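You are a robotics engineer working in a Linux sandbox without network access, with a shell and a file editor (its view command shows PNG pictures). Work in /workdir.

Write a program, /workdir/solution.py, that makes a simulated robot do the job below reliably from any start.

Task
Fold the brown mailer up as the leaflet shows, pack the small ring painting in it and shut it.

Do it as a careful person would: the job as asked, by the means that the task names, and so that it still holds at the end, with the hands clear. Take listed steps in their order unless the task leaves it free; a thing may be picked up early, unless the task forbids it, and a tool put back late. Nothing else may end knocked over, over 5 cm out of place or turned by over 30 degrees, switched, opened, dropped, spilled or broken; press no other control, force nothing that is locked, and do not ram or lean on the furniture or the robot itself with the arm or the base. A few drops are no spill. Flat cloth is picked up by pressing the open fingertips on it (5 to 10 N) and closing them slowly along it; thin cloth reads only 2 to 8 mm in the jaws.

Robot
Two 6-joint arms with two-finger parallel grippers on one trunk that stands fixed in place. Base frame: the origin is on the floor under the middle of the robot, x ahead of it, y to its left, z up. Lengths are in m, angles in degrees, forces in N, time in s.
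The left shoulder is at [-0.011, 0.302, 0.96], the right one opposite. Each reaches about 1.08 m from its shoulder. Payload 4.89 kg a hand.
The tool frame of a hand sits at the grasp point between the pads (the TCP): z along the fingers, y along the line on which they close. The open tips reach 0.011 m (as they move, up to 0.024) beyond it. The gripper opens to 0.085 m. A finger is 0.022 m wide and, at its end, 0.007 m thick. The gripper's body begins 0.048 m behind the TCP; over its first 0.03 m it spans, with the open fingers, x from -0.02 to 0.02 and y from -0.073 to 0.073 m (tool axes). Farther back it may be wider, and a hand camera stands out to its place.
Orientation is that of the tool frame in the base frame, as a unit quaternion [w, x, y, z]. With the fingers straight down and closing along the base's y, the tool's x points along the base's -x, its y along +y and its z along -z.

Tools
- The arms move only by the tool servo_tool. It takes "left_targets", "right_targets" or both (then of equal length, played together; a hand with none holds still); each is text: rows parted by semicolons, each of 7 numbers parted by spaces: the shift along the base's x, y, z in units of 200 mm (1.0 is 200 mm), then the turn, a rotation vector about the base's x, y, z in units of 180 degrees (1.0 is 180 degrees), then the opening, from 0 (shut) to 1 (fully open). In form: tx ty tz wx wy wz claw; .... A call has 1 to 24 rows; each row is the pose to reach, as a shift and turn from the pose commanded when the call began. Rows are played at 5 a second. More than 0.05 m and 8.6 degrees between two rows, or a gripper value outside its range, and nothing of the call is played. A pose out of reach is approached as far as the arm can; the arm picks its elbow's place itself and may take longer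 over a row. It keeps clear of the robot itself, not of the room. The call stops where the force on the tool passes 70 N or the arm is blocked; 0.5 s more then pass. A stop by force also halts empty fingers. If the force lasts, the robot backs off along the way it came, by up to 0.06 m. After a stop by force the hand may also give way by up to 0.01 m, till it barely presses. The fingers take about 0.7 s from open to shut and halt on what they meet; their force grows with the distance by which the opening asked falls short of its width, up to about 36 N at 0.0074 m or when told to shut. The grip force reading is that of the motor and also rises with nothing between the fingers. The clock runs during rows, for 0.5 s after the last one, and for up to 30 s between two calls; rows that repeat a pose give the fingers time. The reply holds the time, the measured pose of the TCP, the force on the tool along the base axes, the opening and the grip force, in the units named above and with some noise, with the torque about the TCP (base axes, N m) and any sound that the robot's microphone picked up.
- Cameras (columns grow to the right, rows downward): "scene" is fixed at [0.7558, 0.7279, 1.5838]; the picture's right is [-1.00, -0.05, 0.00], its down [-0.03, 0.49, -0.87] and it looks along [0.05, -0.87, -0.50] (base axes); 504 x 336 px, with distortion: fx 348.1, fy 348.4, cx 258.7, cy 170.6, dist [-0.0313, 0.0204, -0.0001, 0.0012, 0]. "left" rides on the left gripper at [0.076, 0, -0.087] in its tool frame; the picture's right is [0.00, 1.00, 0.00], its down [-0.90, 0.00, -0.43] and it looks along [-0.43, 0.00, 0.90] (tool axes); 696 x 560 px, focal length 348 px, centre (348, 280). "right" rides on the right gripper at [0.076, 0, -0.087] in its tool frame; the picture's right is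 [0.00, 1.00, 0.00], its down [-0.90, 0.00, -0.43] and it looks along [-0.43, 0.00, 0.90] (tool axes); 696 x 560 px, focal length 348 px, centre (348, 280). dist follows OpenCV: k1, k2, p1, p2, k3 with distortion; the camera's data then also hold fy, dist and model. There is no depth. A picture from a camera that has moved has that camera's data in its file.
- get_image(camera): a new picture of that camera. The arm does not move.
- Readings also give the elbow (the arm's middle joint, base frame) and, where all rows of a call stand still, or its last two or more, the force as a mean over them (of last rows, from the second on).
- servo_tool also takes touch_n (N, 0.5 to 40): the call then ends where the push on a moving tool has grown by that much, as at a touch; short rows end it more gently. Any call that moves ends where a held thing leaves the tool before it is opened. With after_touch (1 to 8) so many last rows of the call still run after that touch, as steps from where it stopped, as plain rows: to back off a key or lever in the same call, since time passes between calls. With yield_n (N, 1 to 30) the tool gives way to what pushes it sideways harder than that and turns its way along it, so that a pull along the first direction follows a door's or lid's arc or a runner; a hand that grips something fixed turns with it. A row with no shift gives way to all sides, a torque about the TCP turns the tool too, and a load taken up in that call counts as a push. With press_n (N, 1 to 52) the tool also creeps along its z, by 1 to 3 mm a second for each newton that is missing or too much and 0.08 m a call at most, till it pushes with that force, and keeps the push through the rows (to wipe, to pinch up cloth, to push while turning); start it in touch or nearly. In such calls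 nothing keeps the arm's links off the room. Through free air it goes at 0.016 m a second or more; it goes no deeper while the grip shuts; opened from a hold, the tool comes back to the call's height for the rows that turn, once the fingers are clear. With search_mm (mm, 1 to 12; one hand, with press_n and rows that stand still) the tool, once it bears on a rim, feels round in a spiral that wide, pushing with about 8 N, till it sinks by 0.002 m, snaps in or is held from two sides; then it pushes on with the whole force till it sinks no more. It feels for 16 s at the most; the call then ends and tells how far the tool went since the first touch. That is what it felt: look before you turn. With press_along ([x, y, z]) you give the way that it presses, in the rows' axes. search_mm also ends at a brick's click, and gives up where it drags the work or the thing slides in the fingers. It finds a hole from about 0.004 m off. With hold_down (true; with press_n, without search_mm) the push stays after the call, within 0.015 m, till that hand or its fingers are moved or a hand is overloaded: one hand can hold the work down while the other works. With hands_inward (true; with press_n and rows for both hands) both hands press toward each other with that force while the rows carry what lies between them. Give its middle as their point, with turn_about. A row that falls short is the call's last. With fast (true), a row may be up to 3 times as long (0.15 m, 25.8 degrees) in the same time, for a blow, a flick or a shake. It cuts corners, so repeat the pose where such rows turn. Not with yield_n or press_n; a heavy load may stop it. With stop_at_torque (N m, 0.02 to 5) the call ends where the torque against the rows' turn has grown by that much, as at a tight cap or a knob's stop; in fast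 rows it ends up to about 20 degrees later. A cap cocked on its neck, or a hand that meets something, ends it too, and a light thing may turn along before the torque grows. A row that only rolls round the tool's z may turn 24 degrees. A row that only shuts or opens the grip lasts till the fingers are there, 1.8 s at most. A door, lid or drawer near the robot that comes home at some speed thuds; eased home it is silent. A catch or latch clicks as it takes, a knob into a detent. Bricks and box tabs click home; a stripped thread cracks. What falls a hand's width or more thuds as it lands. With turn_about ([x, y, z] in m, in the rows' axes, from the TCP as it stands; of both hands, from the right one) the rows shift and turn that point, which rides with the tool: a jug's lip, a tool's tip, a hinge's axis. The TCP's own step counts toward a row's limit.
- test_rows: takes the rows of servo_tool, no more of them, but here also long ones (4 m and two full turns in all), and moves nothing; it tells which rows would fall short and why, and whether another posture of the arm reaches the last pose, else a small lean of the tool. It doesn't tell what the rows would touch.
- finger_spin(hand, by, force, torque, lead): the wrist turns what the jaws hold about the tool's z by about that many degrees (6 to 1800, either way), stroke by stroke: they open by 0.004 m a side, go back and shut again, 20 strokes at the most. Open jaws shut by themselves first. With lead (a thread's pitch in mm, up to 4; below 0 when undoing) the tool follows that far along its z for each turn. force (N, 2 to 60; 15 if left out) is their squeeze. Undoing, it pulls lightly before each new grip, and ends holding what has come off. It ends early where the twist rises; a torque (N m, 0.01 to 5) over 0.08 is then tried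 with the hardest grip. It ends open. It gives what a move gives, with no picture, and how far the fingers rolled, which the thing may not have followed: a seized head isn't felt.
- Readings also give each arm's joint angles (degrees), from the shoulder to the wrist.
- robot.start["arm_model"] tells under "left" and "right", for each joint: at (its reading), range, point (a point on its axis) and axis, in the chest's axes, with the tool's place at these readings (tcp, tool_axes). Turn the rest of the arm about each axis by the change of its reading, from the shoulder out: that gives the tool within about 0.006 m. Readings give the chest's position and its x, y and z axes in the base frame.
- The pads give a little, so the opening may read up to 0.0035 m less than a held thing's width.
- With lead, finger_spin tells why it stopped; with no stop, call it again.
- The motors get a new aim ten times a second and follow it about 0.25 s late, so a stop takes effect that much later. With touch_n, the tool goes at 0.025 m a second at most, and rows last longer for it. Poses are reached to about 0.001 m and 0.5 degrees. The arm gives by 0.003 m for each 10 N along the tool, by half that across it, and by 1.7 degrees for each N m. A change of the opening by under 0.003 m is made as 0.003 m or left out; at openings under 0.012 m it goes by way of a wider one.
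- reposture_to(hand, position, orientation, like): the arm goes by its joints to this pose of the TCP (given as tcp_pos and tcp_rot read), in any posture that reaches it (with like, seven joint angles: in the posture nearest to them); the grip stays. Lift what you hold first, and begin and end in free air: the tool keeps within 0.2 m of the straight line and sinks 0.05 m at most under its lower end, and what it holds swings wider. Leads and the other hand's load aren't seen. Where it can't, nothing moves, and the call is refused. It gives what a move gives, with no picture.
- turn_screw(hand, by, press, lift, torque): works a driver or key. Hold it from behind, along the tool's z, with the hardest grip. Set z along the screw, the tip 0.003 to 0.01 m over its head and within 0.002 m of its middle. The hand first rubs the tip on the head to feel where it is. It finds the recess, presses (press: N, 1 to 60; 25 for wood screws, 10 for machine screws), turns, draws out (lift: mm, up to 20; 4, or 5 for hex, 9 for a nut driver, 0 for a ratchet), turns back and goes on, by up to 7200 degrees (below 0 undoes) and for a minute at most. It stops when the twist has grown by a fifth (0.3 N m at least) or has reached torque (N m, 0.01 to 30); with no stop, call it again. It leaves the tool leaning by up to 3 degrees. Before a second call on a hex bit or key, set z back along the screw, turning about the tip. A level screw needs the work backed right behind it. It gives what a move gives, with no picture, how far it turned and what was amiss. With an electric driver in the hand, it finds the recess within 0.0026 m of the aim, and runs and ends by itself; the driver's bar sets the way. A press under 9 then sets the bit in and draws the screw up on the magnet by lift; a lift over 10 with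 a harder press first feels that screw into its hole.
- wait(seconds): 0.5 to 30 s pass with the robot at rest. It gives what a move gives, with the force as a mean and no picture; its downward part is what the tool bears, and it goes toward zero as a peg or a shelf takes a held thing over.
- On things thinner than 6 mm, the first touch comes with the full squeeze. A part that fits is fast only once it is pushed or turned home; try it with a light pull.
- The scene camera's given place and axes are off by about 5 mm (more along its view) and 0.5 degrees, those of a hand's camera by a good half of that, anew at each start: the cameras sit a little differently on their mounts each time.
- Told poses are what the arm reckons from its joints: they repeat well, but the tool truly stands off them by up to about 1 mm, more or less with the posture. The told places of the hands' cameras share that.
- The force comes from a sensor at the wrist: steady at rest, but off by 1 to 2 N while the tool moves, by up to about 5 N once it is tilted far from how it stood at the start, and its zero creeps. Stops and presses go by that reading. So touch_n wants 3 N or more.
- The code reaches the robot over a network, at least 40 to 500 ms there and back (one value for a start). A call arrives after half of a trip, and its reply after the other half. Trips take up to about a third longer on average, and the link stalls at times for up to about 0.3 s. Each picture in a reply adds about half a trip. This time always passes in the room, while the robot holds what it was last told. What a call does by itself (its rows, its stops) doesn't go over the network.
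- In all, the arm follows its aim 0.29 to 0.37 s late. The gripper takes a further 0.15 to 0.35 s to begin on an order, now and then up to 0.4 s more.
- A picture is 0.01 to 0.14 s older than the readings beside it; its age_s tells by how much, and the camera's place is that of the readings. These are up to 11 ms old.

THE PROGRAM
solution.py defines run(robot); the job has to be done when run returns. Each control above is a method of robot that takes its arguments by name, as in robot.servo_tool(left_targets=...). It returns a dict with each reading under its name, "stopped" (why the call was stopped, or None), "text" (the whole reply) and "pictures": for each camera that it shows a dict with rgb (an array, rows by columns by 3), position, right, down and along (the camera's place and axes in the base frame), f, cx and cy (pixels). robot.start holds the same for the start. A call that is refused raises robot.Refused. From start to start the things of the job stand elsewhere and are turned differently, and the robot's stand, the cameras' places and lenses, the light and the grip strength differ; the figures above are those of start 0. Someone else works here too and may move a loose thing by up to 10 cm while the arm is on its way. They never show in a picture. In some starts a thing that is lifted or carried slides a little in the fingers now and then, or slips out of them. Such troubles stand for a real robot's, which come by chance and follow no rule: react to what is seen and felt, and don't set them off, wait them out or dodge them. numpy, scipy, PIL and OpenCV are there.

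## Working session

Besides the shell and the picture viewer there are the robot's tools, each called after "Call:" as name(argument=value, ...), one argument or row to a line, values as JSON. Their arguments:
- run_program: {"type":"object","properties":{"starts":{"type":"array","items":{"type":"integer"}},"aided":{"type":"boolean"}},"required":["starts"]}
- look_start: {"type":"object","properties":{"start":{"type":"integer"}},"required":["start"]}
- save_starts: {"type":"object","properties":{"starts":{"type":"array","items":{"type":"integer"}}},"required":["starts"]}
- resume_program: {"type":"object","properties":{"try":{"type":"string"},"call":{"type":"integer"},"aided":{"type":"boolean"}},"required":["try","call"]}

Start 0 reads:
t: 0.0
left_tcp_pos: [0.3817, 0.0687, 1.2163]
left_tcp_rot: [0.0, 0.0, 1.0, 0.001]
left_ft_force: [0.0, 0.0, 0.0]
left_wrist_torque: [0.0, 0.0, 0.0]
left_gripper_width: 0.0851
left_grip_force: 0.0
left_joint angles: [31.2, -3.7, 0.0, 82.7, 79.0, 90.1, 31.2]
left_elbow: [0.0328, 0.428, 1.3838]
right_tcp_pos: [0.4695, -0.3062, 1.234]
right_tcp_rot: [0.0, 0.0, 1.0, 0.0]
right_ft_force: [0.0, 0.0, 0.0]
right_wrist_torque: [0.0, 0.0, 0.0]
right_gripper_width: 0.0851
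right_grip_force: 0.0
right_joint angles: [-2.9, -10.3, 0.0, 85.9, 75.5, 90.0, -2.8]
right_elbow: [-0.0158, -0.409, 1.3782]
chest position: [0.0001, -0.0, 0.9602]
chest axes: [[1.0, 0.0004, 0.0], [-0.0004, 1.0, 0.0], [0.0, 0.0, 1.0]]
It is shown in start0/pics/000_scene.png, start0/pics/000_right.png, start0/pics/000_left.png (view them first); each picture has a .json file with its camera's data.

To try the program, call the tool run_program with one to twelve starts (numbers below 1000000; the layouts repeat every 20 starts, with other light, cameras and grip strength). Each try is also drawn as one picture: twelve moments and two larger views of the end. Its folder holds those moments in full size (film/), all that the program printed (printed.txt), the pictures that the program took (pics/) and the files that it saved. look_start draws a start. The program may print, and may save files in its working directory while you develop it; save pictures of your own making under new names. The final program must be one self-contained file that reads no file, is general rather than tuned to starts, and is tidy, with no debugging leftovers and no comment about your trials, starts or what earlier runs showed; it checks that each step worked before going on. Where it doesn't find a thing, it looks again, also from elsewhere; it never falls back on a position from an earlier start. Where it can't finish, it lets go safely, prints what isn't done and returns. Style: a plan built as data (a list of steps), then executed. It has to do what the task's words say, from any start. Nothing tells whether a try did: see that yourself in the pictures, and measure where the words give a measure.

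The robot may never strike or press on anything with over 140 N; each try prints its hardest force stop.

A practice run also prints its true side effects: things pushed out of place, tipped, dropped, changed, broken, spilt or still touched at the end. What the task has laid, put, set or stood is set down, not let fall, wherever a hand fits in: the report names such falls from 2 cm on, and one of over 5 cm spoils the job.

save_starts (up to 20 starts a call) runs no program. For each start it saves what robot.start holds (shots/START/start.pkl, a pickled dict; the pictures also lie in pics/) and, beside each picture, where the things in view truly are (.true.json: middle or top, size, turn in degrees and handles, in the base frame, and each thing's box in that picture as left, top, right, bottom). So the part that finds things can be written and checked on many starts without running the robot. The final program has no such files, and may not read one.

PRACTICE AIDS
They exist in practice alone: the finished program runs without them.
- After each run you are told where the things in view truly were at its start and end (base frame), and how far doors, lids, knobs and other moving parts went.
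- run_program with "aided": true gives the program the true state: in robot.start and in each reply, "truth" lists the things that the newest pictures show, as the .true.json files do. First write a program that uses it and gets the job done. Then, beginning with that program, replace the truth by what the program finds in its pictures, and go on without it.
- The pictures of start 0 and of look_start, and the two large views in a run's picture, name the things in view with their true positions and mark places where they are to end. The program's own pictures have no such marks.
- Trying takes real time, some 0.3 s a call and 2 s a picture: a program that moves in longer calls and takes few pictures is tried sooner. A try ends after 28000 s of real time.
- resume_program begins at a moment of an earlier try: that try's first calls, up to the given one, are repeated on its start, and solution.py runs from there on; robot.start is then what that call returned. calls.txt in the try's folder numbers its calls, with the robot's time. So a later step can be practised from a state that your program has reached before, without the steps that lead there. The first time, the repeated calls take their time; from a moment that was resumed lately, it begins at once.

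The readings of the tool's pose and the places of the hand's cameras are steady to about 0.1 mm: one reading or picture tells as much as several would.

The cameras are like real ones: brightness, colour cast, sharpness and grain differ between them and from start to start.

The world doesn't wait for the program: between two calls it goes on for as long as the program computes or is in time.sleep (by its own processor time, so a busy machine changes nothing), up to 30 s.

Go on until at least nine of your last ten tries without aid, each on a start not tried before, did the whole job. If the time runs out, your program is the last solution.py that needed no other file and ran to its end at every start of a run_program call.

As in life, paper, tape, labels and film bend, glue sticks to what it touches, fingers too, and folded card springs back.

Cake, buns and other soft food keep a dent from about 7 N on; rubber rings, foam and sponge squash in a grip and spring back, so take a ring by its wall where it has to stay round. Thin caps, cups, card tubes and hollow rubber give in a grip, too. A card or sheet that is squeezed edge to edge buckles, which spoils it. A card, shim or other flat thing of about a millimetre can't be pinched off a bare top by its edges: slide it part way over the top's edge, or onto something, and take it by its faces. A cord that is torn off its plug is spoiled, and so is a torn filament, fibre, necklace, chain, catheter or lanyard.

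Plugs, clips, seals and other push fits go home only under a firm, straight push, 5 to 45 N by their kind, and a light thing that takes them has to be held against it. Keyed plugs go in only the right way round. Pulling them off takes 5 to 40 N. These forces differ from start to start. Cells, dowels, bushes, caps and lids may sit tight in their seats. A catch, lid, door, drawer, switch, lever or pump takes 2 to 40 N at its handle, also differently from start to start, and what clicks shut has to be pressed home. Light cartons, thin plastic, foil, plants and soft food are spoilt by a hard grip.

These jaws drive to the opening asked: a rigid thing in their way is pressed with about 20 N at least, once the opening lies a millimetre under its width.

```bash
cd /workdir; ls -laR . | head -50; cat start0/pics/*.json; nproc; python3 --version
```

```text
.:
total 16
drwxr-xr-x  4 agent agent 4096 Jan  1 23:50 .
drwxr-xr-x 22 root  root  4096 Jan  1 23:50 ..
drwxr-xr-x  2 agent agent 4096 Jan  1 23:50 pics
drwxr-xr-x  3 agent agent 4096 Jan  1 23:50 start0

./pics:
total 8
drwxr-xr-x 2 agent agent 4096 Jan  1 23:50 .
drwxr-xr-x 4 agent agent 4096 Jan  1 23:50 ..

./start0:
total 12
drwxr-xr-x 3 agent agent 4096 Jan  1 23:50 .
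drwxr-xr-x 4 agent agent 4096 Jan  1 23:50 ..
drwxr-xr-x 2 agent agent 4096 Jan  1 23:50 pics

./start0/pics:
total 1180
drwxr-xr-x 2 agent agent   4096 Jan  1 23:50 .
drwxr-xr-x 3 agent agent   4096 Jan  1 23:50 ..
-rw-r--r-- 1 agent agent    195 Jan  1  1970 000_left.json
-rw-r--r-- 1 agent agent 489014 Jan  1  1970 000_left.png
-rw-r--r-- 1 agent agent    196 Jan  1  1970 000_right.json
-rw-r--r-- 1 agent agent 463589 Jan  1  1970 000_right.png
-rw-r--r-- 1 agent agent    278 Jan  1  1970 000_scene.json
-rw-r--r-- 1 agent agent 229128 Jan  1  1970 000_scene.png
{"position": [0.3063, 0.0686, 1.3029], "right": [0.0007, 1.0, 0.0023], "down": [0.9027, -0.0017, 0.4303], "along": [0.4303, 0.0018, -0.9027], "f": 347.5, "cx": 348.0, "cy": 280.0, "age_s": 0.042}{"position": [0.3925, -0.3054, 1.3213], "right": [0.0006, 1.0, 0.0003], "down": [0.9027, -0.0007, 0.4302], "along": [0.4302, 0.0001, -0.9027], "f": 347.5, "cx": 348.0, "cy": 280.0, "age_s": 0.029}{"position": [0.7558, 0.7279, 1.5838], "right": [-0.9985, -0.0546, 0.0], "down": [-0.0271, 0.4946, -0.8687], "along": [0.0474, -0.8674, -0.4953], "f": 348.1, "cx": 258.7, "cy": 170.6, "fy": 348.4, "dist": [-0.0313, 0.0204, -0.0001, 0.0012, 0], "model": "radial", "age_s": 0.074}2
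Python 3.13.15
```

View /workdir/start0/pics/000_scene.png

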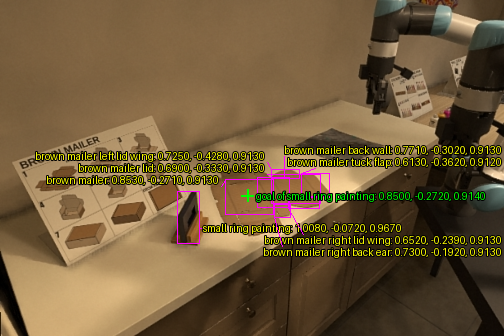

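View /workdir/start0/pics/000_right.png

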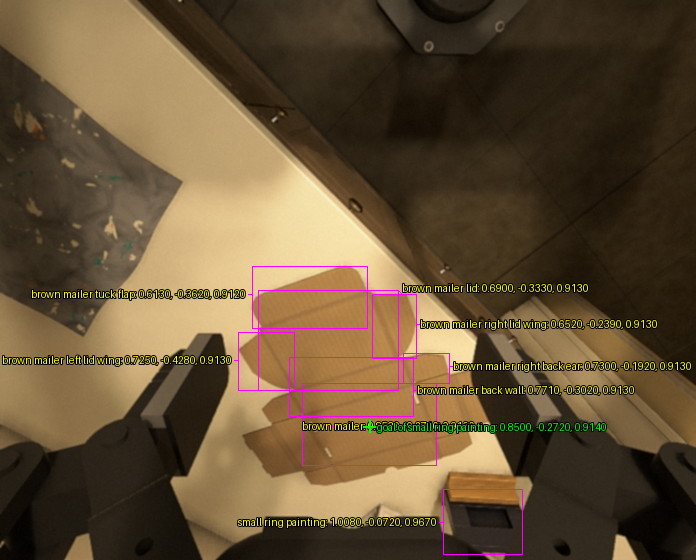

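View /workdir/start0/pics/000_left.png

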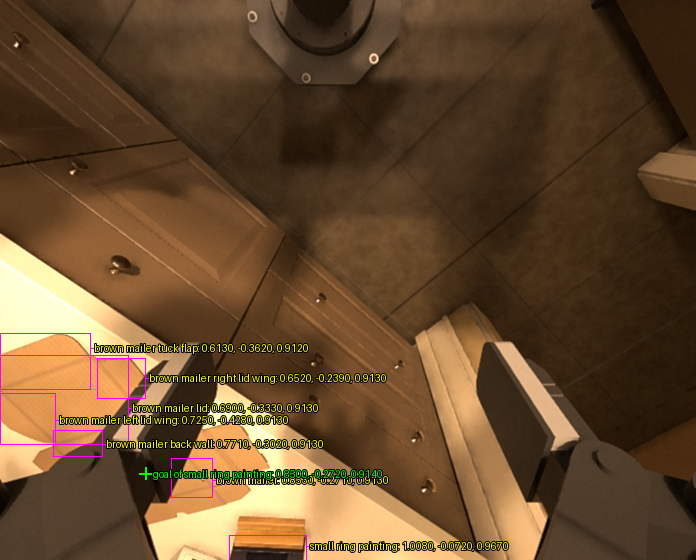

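Call:
save_starts(
  starts=[0,1,2,3,4,5,6,7,8,9,10,11,12,13,14,15,16,17,18,19],
)

```text
shots/0: start.pkl, pics/000_scene.true.json, pics/000_right.true.json, pics/000_left.true.json
shots/1: start.pkl, pics/000_scene.true.json, pics/000_right.true.json, pics/000_left.true.json
shots/2: start.pkl, pics/000_scene.true.json, pics/000_right.true.json, pics/000_left.true.json
shots/3: start.pkl, pics/000_scene.true.json, pics/000_right.true.json, pics/000_left.true.json
shots/4: start.pkl, pics/000_scene.true.json, pics/000_right.true.json, pics/000_left.true.json
shots/5: start.pkl, pics/000_scene.true.json, pics/000_right.true.json, pics/000_left.true.json
shots/6: start.pkl, pics/000_scene.true.json, pics/000_right.true.json, pics/000_left.true.json
shots/7: start.pkl, pics/000_scene.true.json, pics/000_right.true.json, pics/000_left.true.json
shots/8: start.pkl, pics/000_scene.true.json, pics/000_right.true.json, pics/000_left.true.json
shots/9: start.pkl, pics/000_scene.true.json, pics/000_right.true.json, pics/000_left.true.json
shots/10: start.pkl, pics/000_scene.true.json, pics/000_right.true.json, pics/000_left.true.json
shots/11: start.pkl, pics/000_scene.true.json, pics/000_right.true.json, pics/000_left.true.json
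shots/12: start.pkl, pics/000_scene.true.json, pics/000_right.true.json, pics/000_left.true.json
shots/13: start.pkl, pics/000_scene.true.json, pics/000_right.true.json, pics/000_left.true.json
shots/14: start.pkl, pics/000_scene.true.json, pics/000_right.true.json, pics/000_left.true.json
shots/15: start.pkl, pics/000_scene.true.json, pics/000_right.true.json, pics/000_left.true.json
shots/16: start.pkl, pics/000_scene.true.json, pics/000_right.true.json, pics/000_left.true.json
shots/17: start.pkl, pics/000_scene.true.json, pics/000_right.true.json, pics/000_left.true.json
shots/18: start.pkl, pics/000_scene.true.json, pics/000_right.true.json, pics/000_left.true.json
shots/19: start.pkl, pics/000_scene.true.json, pics/000_right.true.json, pics/000_left.true.json
```

```bash
cd /workdir; ls shots/0 shots/0/pics; cat shots/0/pics/000_scene.true.json; echo; cat shots/0/pics/000_right.true.json; python3 -c "
import pickle
d=pickle.load(open('shots/0/start.pkl','rb'))
for k,v in d.items():
    if k=='pictures':
        for c,p in v.items(): print(c,{a:(b if a!='rgb' else b.shape) for a,b in p.items()})
    else: print(k,v)
"; pip list 2>/dev/null
```

```text
shots/0:
pics
start.pkl

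shots/0/pics:
000_left.json
000_left.png
000_left.true.json
000_right.json
000_right.png
000_right.true.json
000_scene.json
000_scene.png
000_scene.true.json
{"time_s": 0.0, "things": [{"name": "brown mailer", "centre": [0.853, -0.271, 0.913], "size": [0.186, 0.123, 0.003], "yaw": 111.0, "tilt": 0, "foot_top_z": [0.911, 0.914], "box": [225, 179, 273, 214]}, {"name": "small ring painting", "centre": [1.008, -0.072, 0.967], "size": [0.127, 0.089, 0.017], "yaw": 85.0, "tilt": 90, "foot_top_z": [0.923, 1.012], "box": [177, 191, 199, 243]}, {"name": "brown mailer inside", "top": [0.85, -0.272, 0.914], "size": [0.142, 0.096], "yaw": 111.0}, {"name": "brown mailer tuck flap", "centre": [0.613, -0.362, 0.912], "handles": [[0.599, -0.368, 0.912]], "moves": "turns", "axis": [-0.36, 0.93, 0.0], "pivot": [0.635, -0.354, 0.912], "now": 0.0, "shut_open": [90.0, 0.0], "box": [301, 173, 329, 196]}, {"name": "brown mailer right lid wing", "centre": [0.652, -0.239, 0.913], "handles": [[0.634, -0.228, 0.913]], "moves": "turns", "axis": [0.93, 0.36, 0.0], "pivot": [0.663, -0.256, 0.913], "now": 0.0, "shut_open": [90.0, 0.0], "box": [288, 197, 319, 208]}, {"name": "brown mailer lid", "centre": [0.69, -0.333, 0.913], "moves": "turns", "axis": [-0.36, 0.93, 0.0], "pivot": [0.746, -0.311, 0.913], "now": 0.0, "shut_open": [90.0, 0.0], "box": [271, 174, 320, 203]}, {"name": "brown mailer left lid wing", "centre": [0.725, -0.428, 0.913], "handles": [[0.718, -0.449, 0.913]], "moves": "turns", "axis": [-0.93, -0.36, 0.0], "pivot": [0.721, -0.409, 0.913], "now": 0.0, "shut_open": [90.0, 0.0], "box": [271, 169, 299, 178]}, {"name": "brown mailer right back ear", "centre": [0.73, -0.192, 0.913], "handles": [[0.726, -0.17, 0.913]], "moves": "turns", "axis": [0.93, 0.36, 0.0], "pivot": [0.738, -0.218, 0.913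], "now": -0.0, "shut_open": [90.0, 0.0], "box": [274, 204, 290, 217]}, {"name": "brown mailer back wall", "centre": [0.771, -0.302, 0.913], "moves": "turns", "axis": [-0.36, 0.93, 0.0], "pivot": [0.796, -0.293, 0.913], "now": -0.1, "shut_open": [90.0, 0.0], "box": [257, 177, 289, 207]}]}
{"time_s": 0.0, "things": [{"name": "brown mailer", "centre": [0.853, -0.271, 0.913], "size": [0.186, 0.123, 0.003], "yaw": 111.0, "tilt": 0, "foot_top_z": [0.911, 0.914], "box": [302, 383, 436, 465]}, {"name": "small ring painting", "centre": [1.008, -0.072, 0.967], "size": [0.127, 0.089, 0.017], "yaw": 85.0, "tilt": 90, "foot_top_z": [0.923, 1.012], "box": [443, 489, 522, 554]}, {"name": "brown mailer inside", "top": [0.85, -0.272, 0.914], "size": [0.142, 0.096], "yaw": 111.0}, {"name": "brown mailer tuck flap", "centre": [0.613, -0.362, 0.912], "handles": [[0.599, -0.368, 0.912]], "moves": "turns", "axis": [-0.36, 0.93, 0.0], "pivot": [0.635, -0.354, 0.912], "now": 0.0, "shut_open": [90.0, 0.0], "box": [252, 266, 367, 328]}, {"name": "brown mailer right lid wing", "centre": [0.652, -0.239, 0.913], "handles": [[0.634, -0.228, 0.913]], "moves": "turns", "axis": [0.93, 0.36, 0.0], "pivot": [0.663, -0.256, 0.913], "now": 0.0, "shut_open": [90.0, 0.0], "box": [372, 294, 416, 358]}, {"name": "brown mailer lid", "centre": [0.69, -0.333, 0.913], "moves": "turns", "axis": [-0.36, 0.93, 0.0], "pivot": [0.746, -0.311, 0.913], "now": 0.0, "shut_open": [90.0, 0.0], "box": [258, 290, 398, 390]}, {"name": "brown mailer left lid wing", "centre": [0.725, -0.428, 0.913], "handles": [[0.718, -0.449, 0.913]], "moves": "turns", "axis": [-0.93, -0.36, 0.0], "pivot": [0.721, -0.409, 0.913], "now": 0.0, "shut_open": [90.0, 0.0], "box": [238, 332, 294, 390]}, {"name": "brown mailer right back ear", "centre":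 [0.73, -0.192, 0.913], "handles": [[0.726, -0.17, 0.913]], "moves": "turns", "axis": [0.93, 0.36, 0.0], "pivot": [0.738, -0.218, 0.913], "now": -0.0, "shut_open": [90.0, 0.0], "box": [403, 353, 449, 383]}, {"name": "brown mailer back wall", "centre": [0.771, -0.302, 0.913], "moves": "turns", "axis": [-0.36, 0.93, 0.0], "pivot": [0.796, -0.293, 0.913], "now": -0.1, "shut_open": [90.0, 0.0], "box": [289, 357, 413, 416]}]}stopped None
text t: 0.0
left_tcp_pos: [0.3817, 0.0687, 1.2163]
left_tcp_rot: [0.0, 0.0, 1.0, 0.001]
left_ft_force: [0.0, 0.0, 0.0]
left_wrist_torque: [0.0, 0.0, 0.0]
left_gripper_width: 0.0851
left_grip_force: 0.0
left_joint angles: [31.2, -3.7, 0.0, 82.7, 79.0, 90.1, 31.2]
left_elbow: [0.0328, 0.428, 1.3838]
right_tcp_pos: [0.4695, -0.3062, 1.234]
right_tcp_rot: [0.0, 0.0, 1.0, 0.0]
right_ft_force: [0.0, 0.0, 0.0]
right_wrist_torque: [0.0, 0.0, 0.0]
right_gripper_width: 0.0851
right_grip_force: 0.0
right_joint angles: [-2.9, -10.3, 0.0, 85.9, 75.5, 90.0, -2.8]
right_elbow: [-0.0158, -0.409, 1.3782]
chest position: [0.0001, -0.0, 0.9602]
chest axes: [[1.0, 0.0004, 0.0], [-0.0004, 1.0, 0.0], [0.0, 0.0, 1.0]]
t 0.0
left_tcp_pos [0.3817, 0.0687, 1.2163]
left_tcp_rot [0.0, 0.0, 1.0, 0.001]
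left_ft_force [0.0, 0.0, 0.0]
left_wrist_torque [0.0, 0.0, 0.0]
left_gripper_width 0.0851
left_grip_force 0.0
left_joint angles [31.2, -3.7, 0.0, 82.7, 79.0, 90.1, 31.2]
left_elbow [0.0328, 0.428, 1.3838]
right_tcp_pos [0.4695, -0.3062, 1.234]
right_tcp_rot [0.0, 0.0, 1.0, 0.0]
right_ft_force [0.0, 0.0, 0.0]
right_wrist_torque [0.0, 0.0, 0.0]
right_gripper_width 0.0851
right_grip_force 0.0
right_joint angles [-2.9, -10.3, 0.0, 85.9, 75.5, 90.0, -2.8]
right_elbow [-0.0158, -0.409, 1.3782]
chest position [0.0001, -0.0, 0.9602]
chest axes [[1.0, 0.0004, 0.0], [-0.0004, 1.0, 0.0], [0.0, 0.0, 1.0]]
scene {'position': array([0.7558, 0.7279, 1.5838]), 'right': array([-0.9985, -0.0546,  0.    ]), 'down': array([-0.0271,  0.4946, -0.8687]), 'along': array([ 0.0474, -0.8674, -0.4953]), 'f': 348.1, 'cx': 258.7, 'cy': 170.6, 'fy': 348.4, 'dist': array([-0.0313,  0.0204, -0.0001,  0.0012,  0.    ]), 'model': 'radial', 'age_s': 0.074, 'rgb': (336, 504, 3)}
right {'position': array([ 0.3925, -0.3054,  1.3213]), 'right': array([6.e-04, 1.e+00, 3.e-04]), 'down': array([ 9.027e-01, -7.000e-04,  4.302e-01]), 'along': array([ 4.302e-01,  1.000e-04, -9.027e-01]), 'f': 347.5, 'cx': 348.0, 'cy': 280.0, 'age_s': 0.029, 'rgb': (560, 696, 3)}
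left {'position': array([0.3063, 0.0686, 1.3029]), 'right': array([7.0e-04, 1.0e+00, 2.3e-03]), 'down': array([ 0.9027, -0.0017,  0.4303]), 'along': array([ 0.4303,  0.0018, -0.9027]), 'f': 347.5, 'cx': 348.0, 'cy': 280.0, 'age_s': 0.042, 'rgb': (560, 696, 3)}
arm_model {'left': {'at': [31.23, -3.69, 0.0, 82.75, 78.97, 90.1, 31.17], 'range': [[-170.0, 170.0], [-95.0, 112.0], [0.0, 0.0], [2.0, 164.0], [-66.0, 273.0], [-170.0, 170.0], [-175.0, 175.0]], 'point': [[0.06, 0.42, 0.0], [-0.0115, 0.302, 0.0], [-0.0115, 0.302, 0.0], [0.033, 0.4282, 0.4241], [0.3621, 0.2286, 0.4985], [0.2963, 0.12, 0.4985], [0.3817, 0.0684, 0.3984]], 'axis': [[0.0, 0.0, -1.0], [0.5185, 0.8551, 0.0], [0.0, 0.0, 0.0], [0.5185, 0.8551, 0.0], [-0.5185, -0.8551, 0.0], [0.8551, -0.5185, -0.0015], [0.0004, -0.0022, 1.0]], 'slides': [False, False, False, False, False, False, False], 'tcp': [0.3817, 0.0687, 0.2563], 'tool_axes': [[-1.0, 0.001, 0.0004], [0.001, 1.0, 0.0022], [-0.0004, 0.0022, -1.0]]}, 'right': {'at': [-2.9, -10.34, 0.0, 85.87, 75.49, 89.98, -2.85], 'range': [[-170.0, 170.0], [-95.0, 112.0], [0.0, 0.0], [2.0, 164.0], [-66.0, 273.0], [-170.0, 170.0], [-175.0, 175.0]], 'point': [[0.06, -0.42, 0.0], [0.067, -0.2822, 0.0], [0.067, -0.2822, 0.0], [-0.0159, -0.4092, 0.4181], [0.3632, -0.4283, 0.5161], [0.3696, -0.3015, 0.5161], [0.4694, -0.3065, 0.416]], 'axis': [[0.0, 0.0, 1.0], [0.0506, 0.9987, 0.0], [0.0, 0.0, 0.0], [0.0506, 0.9987, 0.0], [-0.0506, -0.9987, 0.0], [-0.9987, 0.0506, 0.0006], [-0.0006, 0.0003, -1.0]], 'slides': [False, False, False, False, False, False, False], 'tcp': [0.4694, -0.3065, 0.274], 'tool_axes': [[-1.0, 0.0008, 0.0006], [0.0008, 1.0, 0.0003], [-0.0006, 0.0003, -1.0]]}}
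```

```bash
cd /workdir; mkdir -p v; python3 -c "
import cv2,numpy as np
ims=[cv2.imread(f'shots/{i}/pics/000_scene.png') for i in range(20)]
for k in range(2):
    s=ims[k*10:k*10+10]+[np.zeros_like(ims[0])]*2
    cv2.imwrite(f'v/scenes{k}.png',np.vstack([np.hstack(s[r*3:r*3+3]) for r in range(4)]))
"
```

```text
(no output)
```

View /workdir/v/scenes0.png

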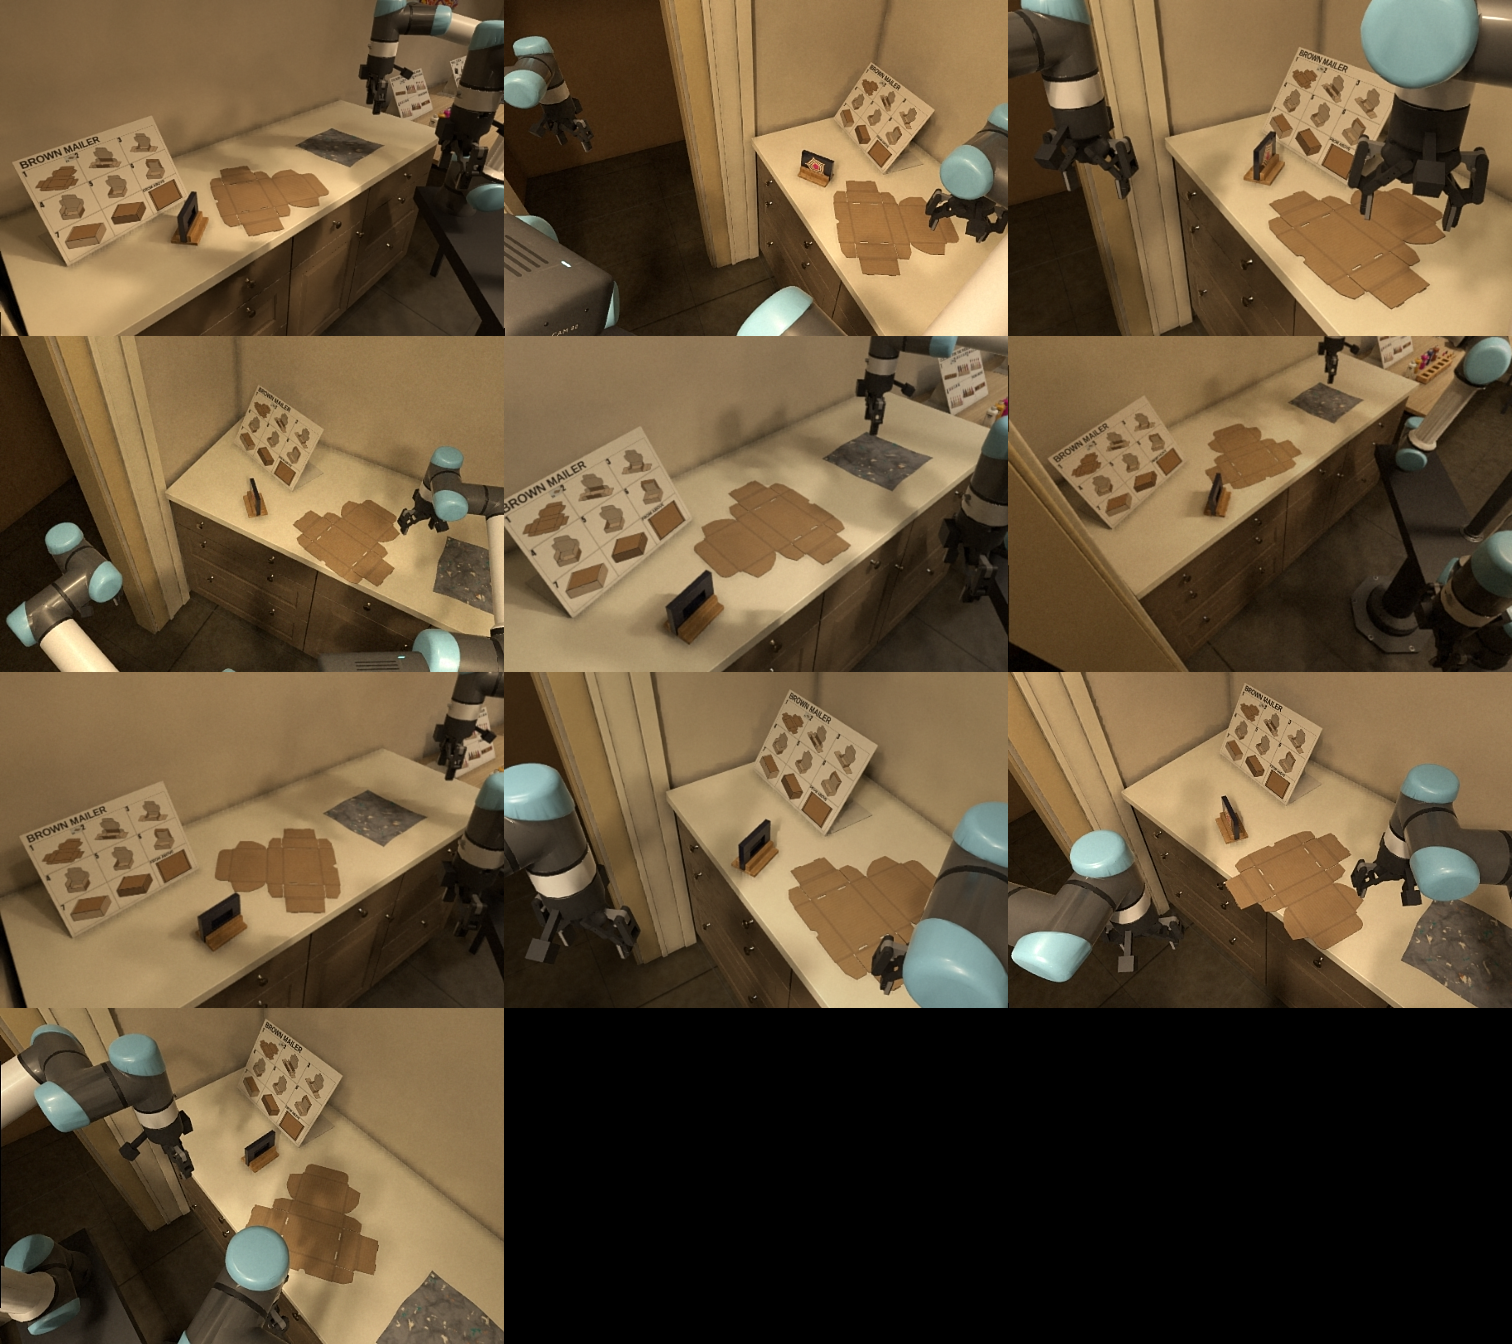

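View /workdir/v/scenes1.png

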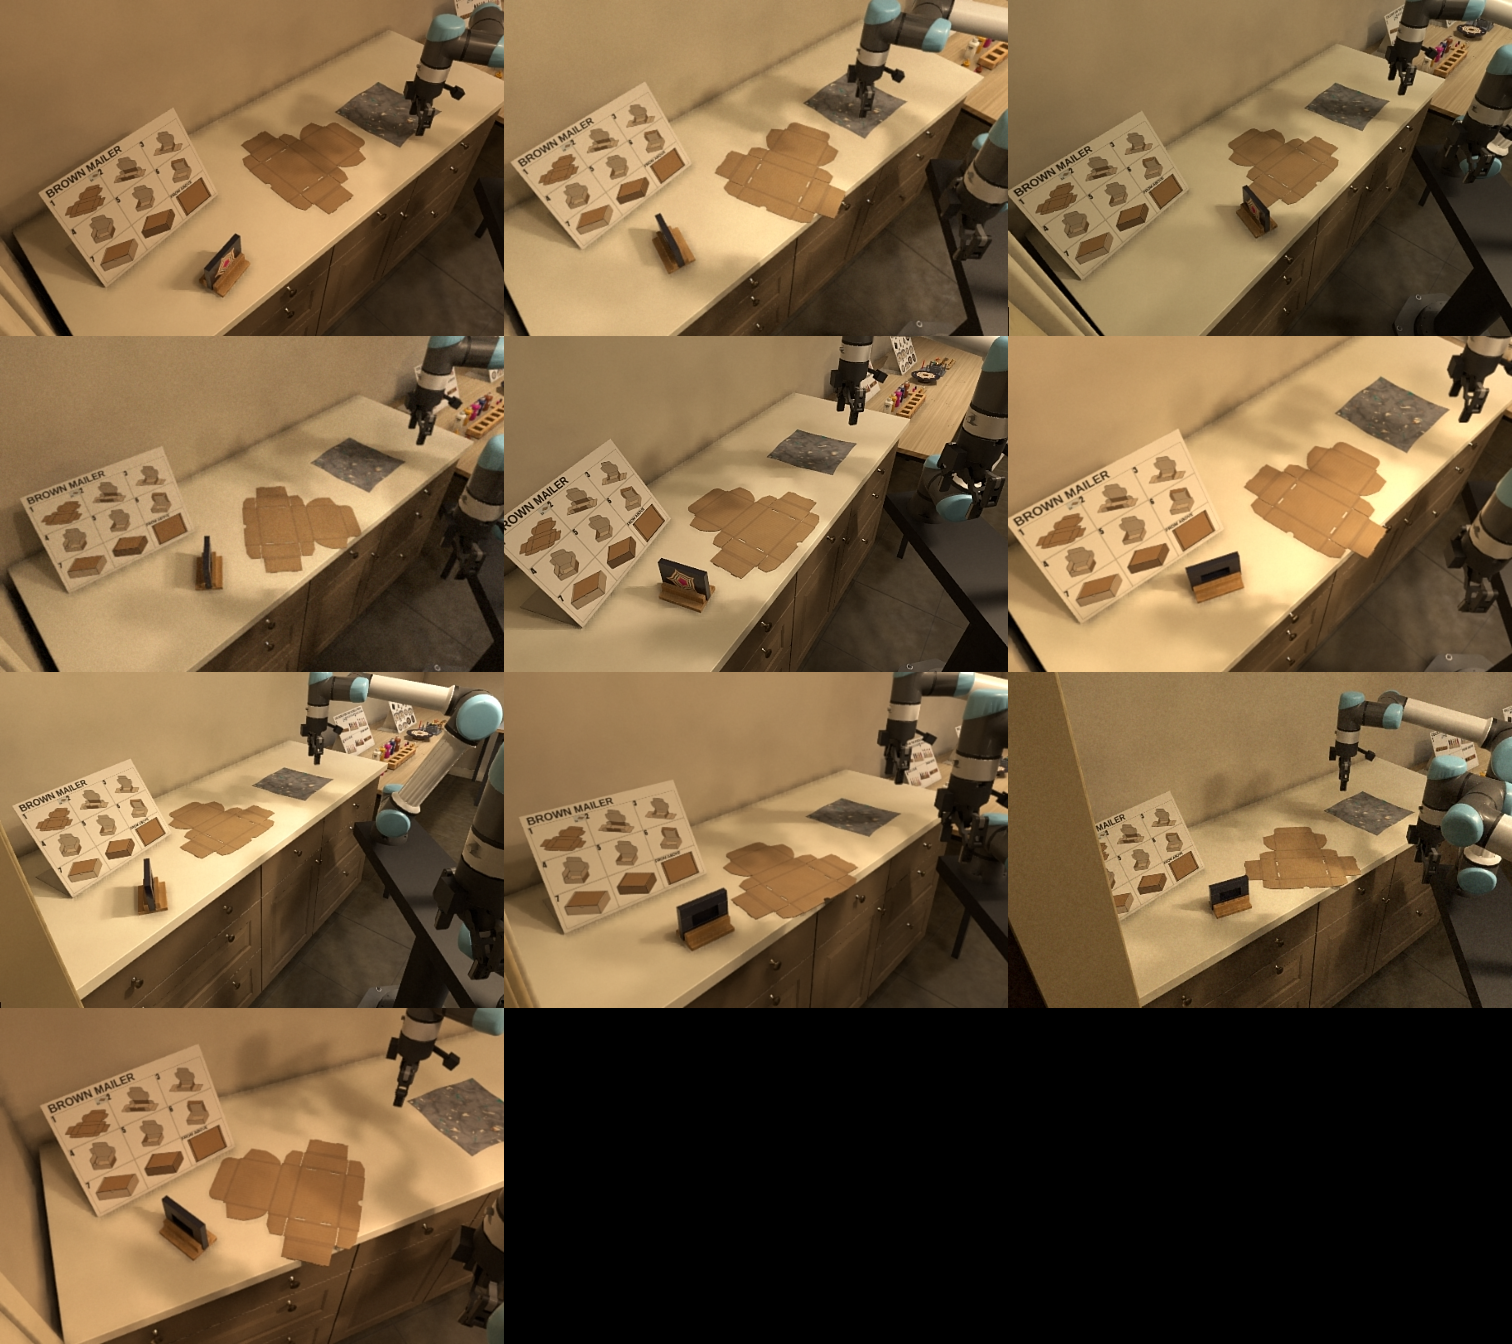

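```bash
cd /workdir; cat > geo.py <<'EOF'
import numpy as np, cv2, pickle, json
def load(i): return pickle.load(open(f'/workdir/shots/{i}/start.pkl','rb'))
def truth(i):
    th={}
    for c in ['scene','left','right']:
        for t in json.load(open(f'/workdir/shots/{i}/pics/000_{c}.true.json'))['things']: th[t['name']]=t
    return th
def camR(p): return np.array([p['right'],p['down'],p['along']],float)
def project(p,X):
    X=np.asarray(X,float); c=(X-np.array(p['position']))@camR(p).T
    x=c[...,0]/c[...,2]; y=c[...,1]/c[...,2]
    if 'dist' in p:
        k1,k2,p1,p2,k3=p['dist']; r=x*x+y*y; s=1+k1*r+k2*r*r+k3*r**3
        x,y=x*s+2*p1*x*y+p2*(r+2*x*x), y*s+p1*(r+2*y*y)+2*p2*x*y
    return np.stack([p['f']*x+p['cx'],p.get('fy',p['f'])*y+p['cy']],-1)
def ray(p,uv):
    uv=np.asarray(uv,float).reshape(-1,2)
    K=np.array([[p['f'],0,p['cx']],[0,p.get('fy',p['f']),p['cy']],[0,0,1]])
    n=cv2.undistortPoints(uv.reshape(-1,1,2),K,np.array(p.get('dist',[0,0,0,0,0]),float)).reshape(-1,2)
    return np.c_[n,np.ones(len(n))]@camR(p)
def onz(p,uv,z):
    r=ray(p,uv); o=np.array(p['position'])
    return o+r*((z-o[2])/r[:,2])[:,None]
def ortho(p,z,x0,x1,y0,y1,res):
    xs=np.arange(x1,x0,-res); ys=np.arange(y1,y0,-res)
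    X,Y=np.meshgrid(xs,ys,indexing='ij'); P=np.stack([X,Y,np.full_like(X,z)],-1)
    uv=project(p,P).astype(np.float32)
    c=(P-np.array(p['position']))@camR(p).T
    bad=(c[...,2]<0.02)|(np.hypot(c[...,0],c[...,1])>1.5*c[...,2]); uv[bad]=-10
    return cv2.remap(p['rgb'],uv[...,0],uv[...,1],cv2.INTER_LINEAR)
EOF
python3 -c "
from geo import *
ims=[]
for i in range(20):
    d=load(i); p=d['pictures']['scene'] if 'pictures' in d else d['scene']
    o=ortho(p,0.912,0,1.6,-1.1,0.7,0.005)[...,::-1].copy()
    def px(x,y): return (int((0.7-y)/0.005),int((1.6-x)/0.005))
    for y in (0.42,-0.42):
        cv2.circle(o,px(0.06,y),4,(0,0,255),-1); cv2.circle(o,px(0.06,y),int(0.9/0.005),(0,0,255),1)
    cv2.putText(o,str(i),(5,20),0,0.7,(0,255,0),2)
    ims.append(o)
cv2.imwrite('v/ortho.png',np.vstack([np.hstack(ims[r*5:r*5+5]) for r in range(4)]))
d=load(0);print(d.keys())
p=d['scene'] if 'scene' in d else d['pictures']['scene']
print(onz(p,[[68,265],[190,205]],0.912))
"
```

```text
dict_keys(['stopped', 'text', 't', 'left_tcp_pos', 'left_tcp_rot', 'left_ft_force', 'left_wrist_torque', 'left_gripper_width', 'left_grip_force', 'left_joint angles', 'left_elbow', 'right_tcp_pos', 'right_tcp_rot', 'right_ft_force', 'right_wrist_torque', 'right_gripper_width', 'right_grip_force', 'right_joint angles', 'right_elbow', 'chest position', 'chest axes', 'pictures', 'arm_model'])
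[[ 1.29932323  0.08492731  0.912     ]
 [ 1.03576592 -0.20559205  0.912     ]]
```

View /workdir/v/ortho.png

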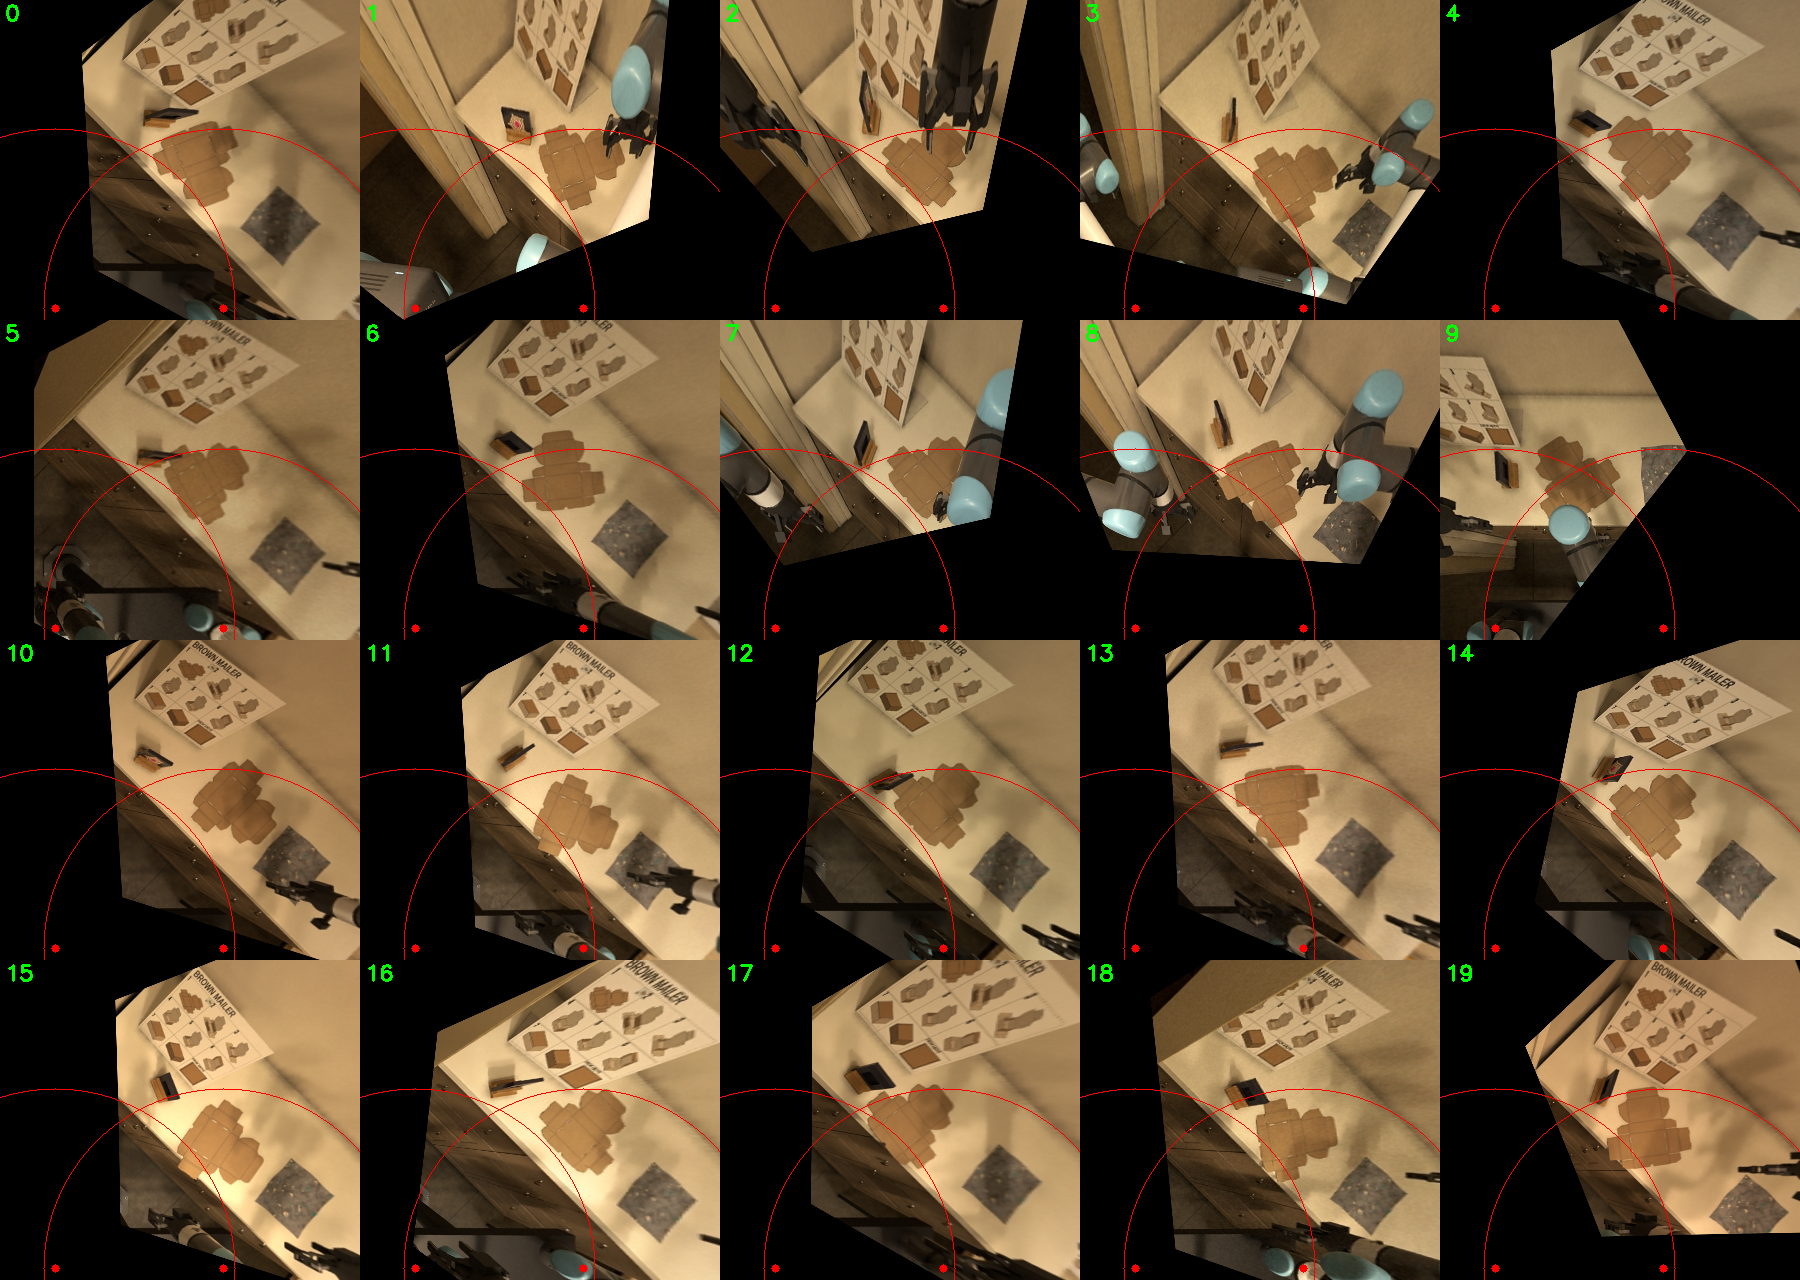

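```bash
cd /workdir; cat > base0.py <<'EOF'
import numpy as np, cv2, time
from scipy.spatial.transform import Rotation as Rot
def unit(v):
    v=np.asarray(v,float); return v/np.linalg.norm(v)
def quat2R(q): return Rot.from_quat([q[1],q[2],q[3],q[0]]).as_matrix()
def frame(z,x):
    z=unit(z); x=np.asarray(x,float); x=unit(x-z*(x@z)); return np.c_[x,np.cross(z,x),z]
class Rig:
    def __init__(s,robot):
        s.r=robot; s.last=robot.start; s.claw={h:min(1,robot.start[h+'_gripper_width']/0.085) for h in('left','right')}
    def pose(s,h): return np.array(s.last[h+'_tcp_pos']),quat2R(s.last[h+'_tcp_rot'])
    def move(s,h,p,R=None,claw=None,step=0.045,ang=8,**kw):
        p=np.array(p,float)
        while True:
            p0,R0=s.pose(h)
            if R is None: R=R0
            if claw is not None: s.claw[h]=claw
            w=Rot.from_matrix(R@R0.T).as_rotvec(); d=p-p0
            n=int(max(1,np.ceil(np.linalg.norm(d)/step),np.ceil(np.degrees(np.linalg.norm(w))/ang)))
            rows=['%.5f %.5f %.5f %.5f %.5f %.5f %.4f'%(*(d*k/n/0.2),*(w*k/n/np.pi),s.claw[h]) for k in range(1,min(n,24)+1)]
            s.last=s.r.servo_tool(**{h+'_targets':';'.join(rows)},**kw)
            if n<=24 or s.last['stopped']: break
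        p1,R1=s.pose(h)
        print(h,'err',np.round((p1-p)*1000,1),round(np.degrees(np.linalg.norm(Rot.from_matrix(R@R1.T).as_rotvec())),1),'F',s.last[h+'_ft_force'],s.last['stopped'],'t',s.last['t'],s.last[h+'_joint angles'])
        return s.last
    def look(s,h,eye,target,up):
        al=unit(np.array(target)-eye); dn=-np.array(up,float); dn=unit(dn-al*(dn@al)); rt=np.cross(dn,al)
        C=np.c_[rt,dn,al]; Ct=np.c_[[0,1,0],[-0.9027,0,-0.4303],[-0.4303,0,0.9027]]
        R=C@Ct.T; p=np.array(eye)-R@np.array([0.076,0,-0.087])
        s.move(h,p,R); return s.r.get_image(camera=h)
EOF
cat base0.py > solution.py; cat >> solution.py <<'EOF'
def run(robot):
    g=Rig(robot)
    r=g.look('right',np.array([0.72,-0.29,1.28]),[0.78,-0.29,0.912],[-1,0,0])
    print(r['text'], r.keys())
    print(g.last['text'], g.last.keys(), g.last['pictures'].keys())
    g.look('right',np.array([0.74,-0.25,1.14]),[0.85,-0.27,0.912],[-1,0,0])
    g.look('right',np.array([0.62,-0.33,1.14]),[0.69,-0.33,0.912],[-1,0,0])
    g.look('right',np.array([0.75,-0.15,1.25]),[1.0,-0.07,0.96],[-1,0,0])
    g.look('right',np.array([0.90,-0.05,1.22]),[1.22,-0.12,1.08],[0,0,-1])
    g.look('right',np.array([0.98,0.0,1.22]),[1.22,-0.12,1.10],[0,0,-1])
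    robot.get_image(camera='scene')
EOF
```

```text
(no output)
```

Call:
run_program(
  starts=[0],
  aided=true,
)

```text
start 0: the program ran to its end; ended at 13 s after 13 calls; force stops 0; side effects: none; picture: runs/002_start0/film.png
truly, at the start (base frame, m): brown mailer middle [0.853, -0.271, 0.913], turned 111.0 degrees; small ring painting middle [1.008, -0.072, 0.967], turned 85.0 degrees; brown mailer inside top [0.85, -0.272, 0.914], turned 111.0 degrees; brown mailer tuck flap middle [0.613, -0.362, 0.912], turned to 0.0 degrees (shut 90.0, open 0.0); brown mailer right lid wing middle [0.652, -0.239, 0.913], turned to 0.0 degrees (shut 90.0, open 0.0); brown mailer lid middle [0.69, -0.333, 0.913], turned to 0.0 degrees (shut 90.0, open 0.0); brown mailer left lid wing middle [0.725, -0.428, 0.913], turned to 0.0 degrees (shut 90.0, open 0.0); brown mailer right back ear middle [0.73, -0.192, 0.913], turned to -0.0 degrees (shut 90.0, open 0.0); brown mailer back wall middle [0.771, -0.302, 0.913], turned to -0.1 degrees (shut 90.0, open 0.0)
truly, at the end (base frame, m): brown mailer middle [0.853, -0.271, 0.913], turned 111.0 degrees; small ring painting middle [1.008, -0.072, 0.967], turned 85.0 degrees; brown mailer inside top [0.85, -0.272, 0.914], turned 111.0 degrees; picture holder middle [1.008, -0.072, 0.928], turned 85.0 degrees; brown mailer right front ear middle [0.893, -0.13, 0.913], turned to -0.0 degrees (shut 90.0, open 0.0); brown mailer right outer wall middle [0.81, -0.158, 0.913], turned to -0.0 degrees (shut 90.0, open 0.0); brown mailer right wall top middle [0.8, -0.131, 0.913], turned to -0.0 degrees (shut 90.0, open 0.0); brown mailer front wall middle [0.935, -0.239, 0.913], turned to -0.0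 degrees (shut 90.0, open 0.0); brown mailer right inner wall middle [0.789, -0.103, 0.913], turned to 0.0 degrees (shut 90.0, open 0.0); brown mailer right back ear middle [0.73, -0.192, 0.913], turned to -0.0 degrees (shut 90.0, open 0.0); leaflet middle [1.253, -0.131, 1.044], turned -126.0 degrees; brown mailer left front ear middle [0.976, -0.349, 0.913], turned to -0.0 degrees (shut 90.0, open 0.0); brown mailer back wall middle [0.771, -0.302, 0.913], turned to -0.1 degrees (shut 90.0, open 0.0); brown mailer left outer wall middle [0.896, -0.383, 0.913], turned to -0.0 degrees (shut 90.0, open 0.0); brown mailer left wall top middle [0.907, -0.41, 0.913], turned to -0.0 degrees (shut 90.0, open 0.0); brown mailer right lid wing middle [0.652, -0.239, 0.913], turned to 0.0 degrees (shut 90.0, open 0.0)
truly, parts that move: brown mailer tuck flap turns from 90 (shut) to 0 (open) degrees: 0 at the start, 0 to 0 on the way, 0 at the end; brown mailer right lid wing turns from 90 (shut) to 0 (open) degrees: 0 at the start, 0 to 0 on the way, 0 at the end; brown mailer lid turns from 90 (shut) to 0 (open) degrees: 0 at the start, 0 to 0 on the way, 0 at the end; brown mailer left lid wing turns from 90 (shut) to 0 (open) degrees: 0 at the start, 0 to 0 on the way, 0 at the end; brown mailer right back ear turns from 90 (shut) to 0 (open) degrees: -0 at the start, -0 to -0 on the way, -0 at the end; brown mailer back wall turns from 90 (shut) to 0 (open) degrees: -0.1 at the start, -0.1 to -0.1 on the way, -0.1 at the end; brown mailer left back ear turns from 90 (shut) to 0 (open) degrees: -0 at the start, -0 to -0 on the way, -0 at the end; brown mailer right outer wall turns from 90 (shut) to 0 (open) degrees: -0 at the start, -0 to -0 on the way, -0 at the end
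right err [-12.2  -1.1   1.3] 0.8 F [1.4, -0.1, 1.1] None t 2.5 [-0.4, 52.6, 0.0, 3.6, 40.8, 90.0, -0.5]
taken dict_keys(['stopped', 'text', 'taken', 'truth', 'pictures'])
t: 2.5
left_tcp_pos: [0.3817, 0.0687, 1.2163]
left_tcp_rot: [0.0, 0.0, 1.0, 0.001]
left_ft_force: [0.3, 0.5, 0.9]
left_wrist_torque: [-0.07, 0.05, 0.01]
left_gripper_width: 0.0851
left_grip_force: 0.1
left_joint angles: [31.2, -3.7, 0.0, 82.8, 79.0, 90.1, 31.2]
left_elbow: [0.0328, 0.428, 1.3838]
right_tcp_pos: [0.7565, -0.2911, 1.1765]
right_tcp_rot: [-0.134, -0.001, 0.991, 0.001]
right_ft_force: [1.4, -0.1, 1.1]
right_wrist_torque: [0.03, 0.15, 0.02]
right_gripper_width: 0.0851
right_grip_force: 0.1
right_joint angles: [-0.4, 52.6, 0.0, 3.6, 40.8, 90.0, -0.5]
right_elbow: [0.3981, -0.415, 1.2177]
right hand out of reach, approached as far as the arm can: row 7 (row 7: joint 3 at its end (1 is at the shoulder); short by 0.012 m and 1.0 degrees)
right joints allow a turn about the tool's z of: [170.0, -170.0]
chest position: [-0.0, -0.0, 0.9602]
chest axes: [[1.0, 0.0001, 0.0001], [-0.0001, 1.0, 0.0], [-0.0001, 0.0, 1.0]] dict_keys(['stopped', 'text', 't', 'left_tcp_pos', 'left_tcp_rot', 'left_ft_force', 'left_wrist_torque', 'left_gripper_width', 'left_grip_force', 'left_joint angles', 'left_elbow', 'right_tcp_pos', 'right_tcp_rot', 'right_ft_force', 'right_wrist_torque', 'right_gripper_width', 'right_grip_force', 'right_joint angles', 'right_elbow', 'right hand out of reach, approached as far as the arm can', "right joints allow a turn about the tool's z of", 'chest position', 'chest axes', 'truth', 'pictures']) dict_keys([])
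right err [-0.6  0.2  0.4] 0.6 F [0.8, 0.3, 0.5] None t 4.2 [3.8, 40.4, 0.0, 47.7, 87.5, 95.1, 4.1]
right err [ 0.3 -0.3 -0.5] 0.5 F [0.8, 0.3, 0.8] None t 6.1 [-3.9, 22.3, 0.0, 76.1, 90.5, 90.4, -4.0]
right err [ 0.5 -0.5 -0. ] 0.2 F [-0.8, -0.1, -1.2] None t 9.3 [7.0, 39.8, 0.0, 35.7, 92.0, 76.7, 10.8]
right err [-84.9 -29.9 -10.2] 17.4 F [-1.9, 0.5, -1.3] None t 10.8 [12.2, 60.0, 0.0, 1.2, 89.4, 92.0, 18.7]
right err [-153.2  -52.1   -8.5] 25.8 F [-1.8, 0.2, -0.3] None t 12.8 [12.3, 59.9, 0.0, 1.8, 90.4, 92.4, 19.3]
```

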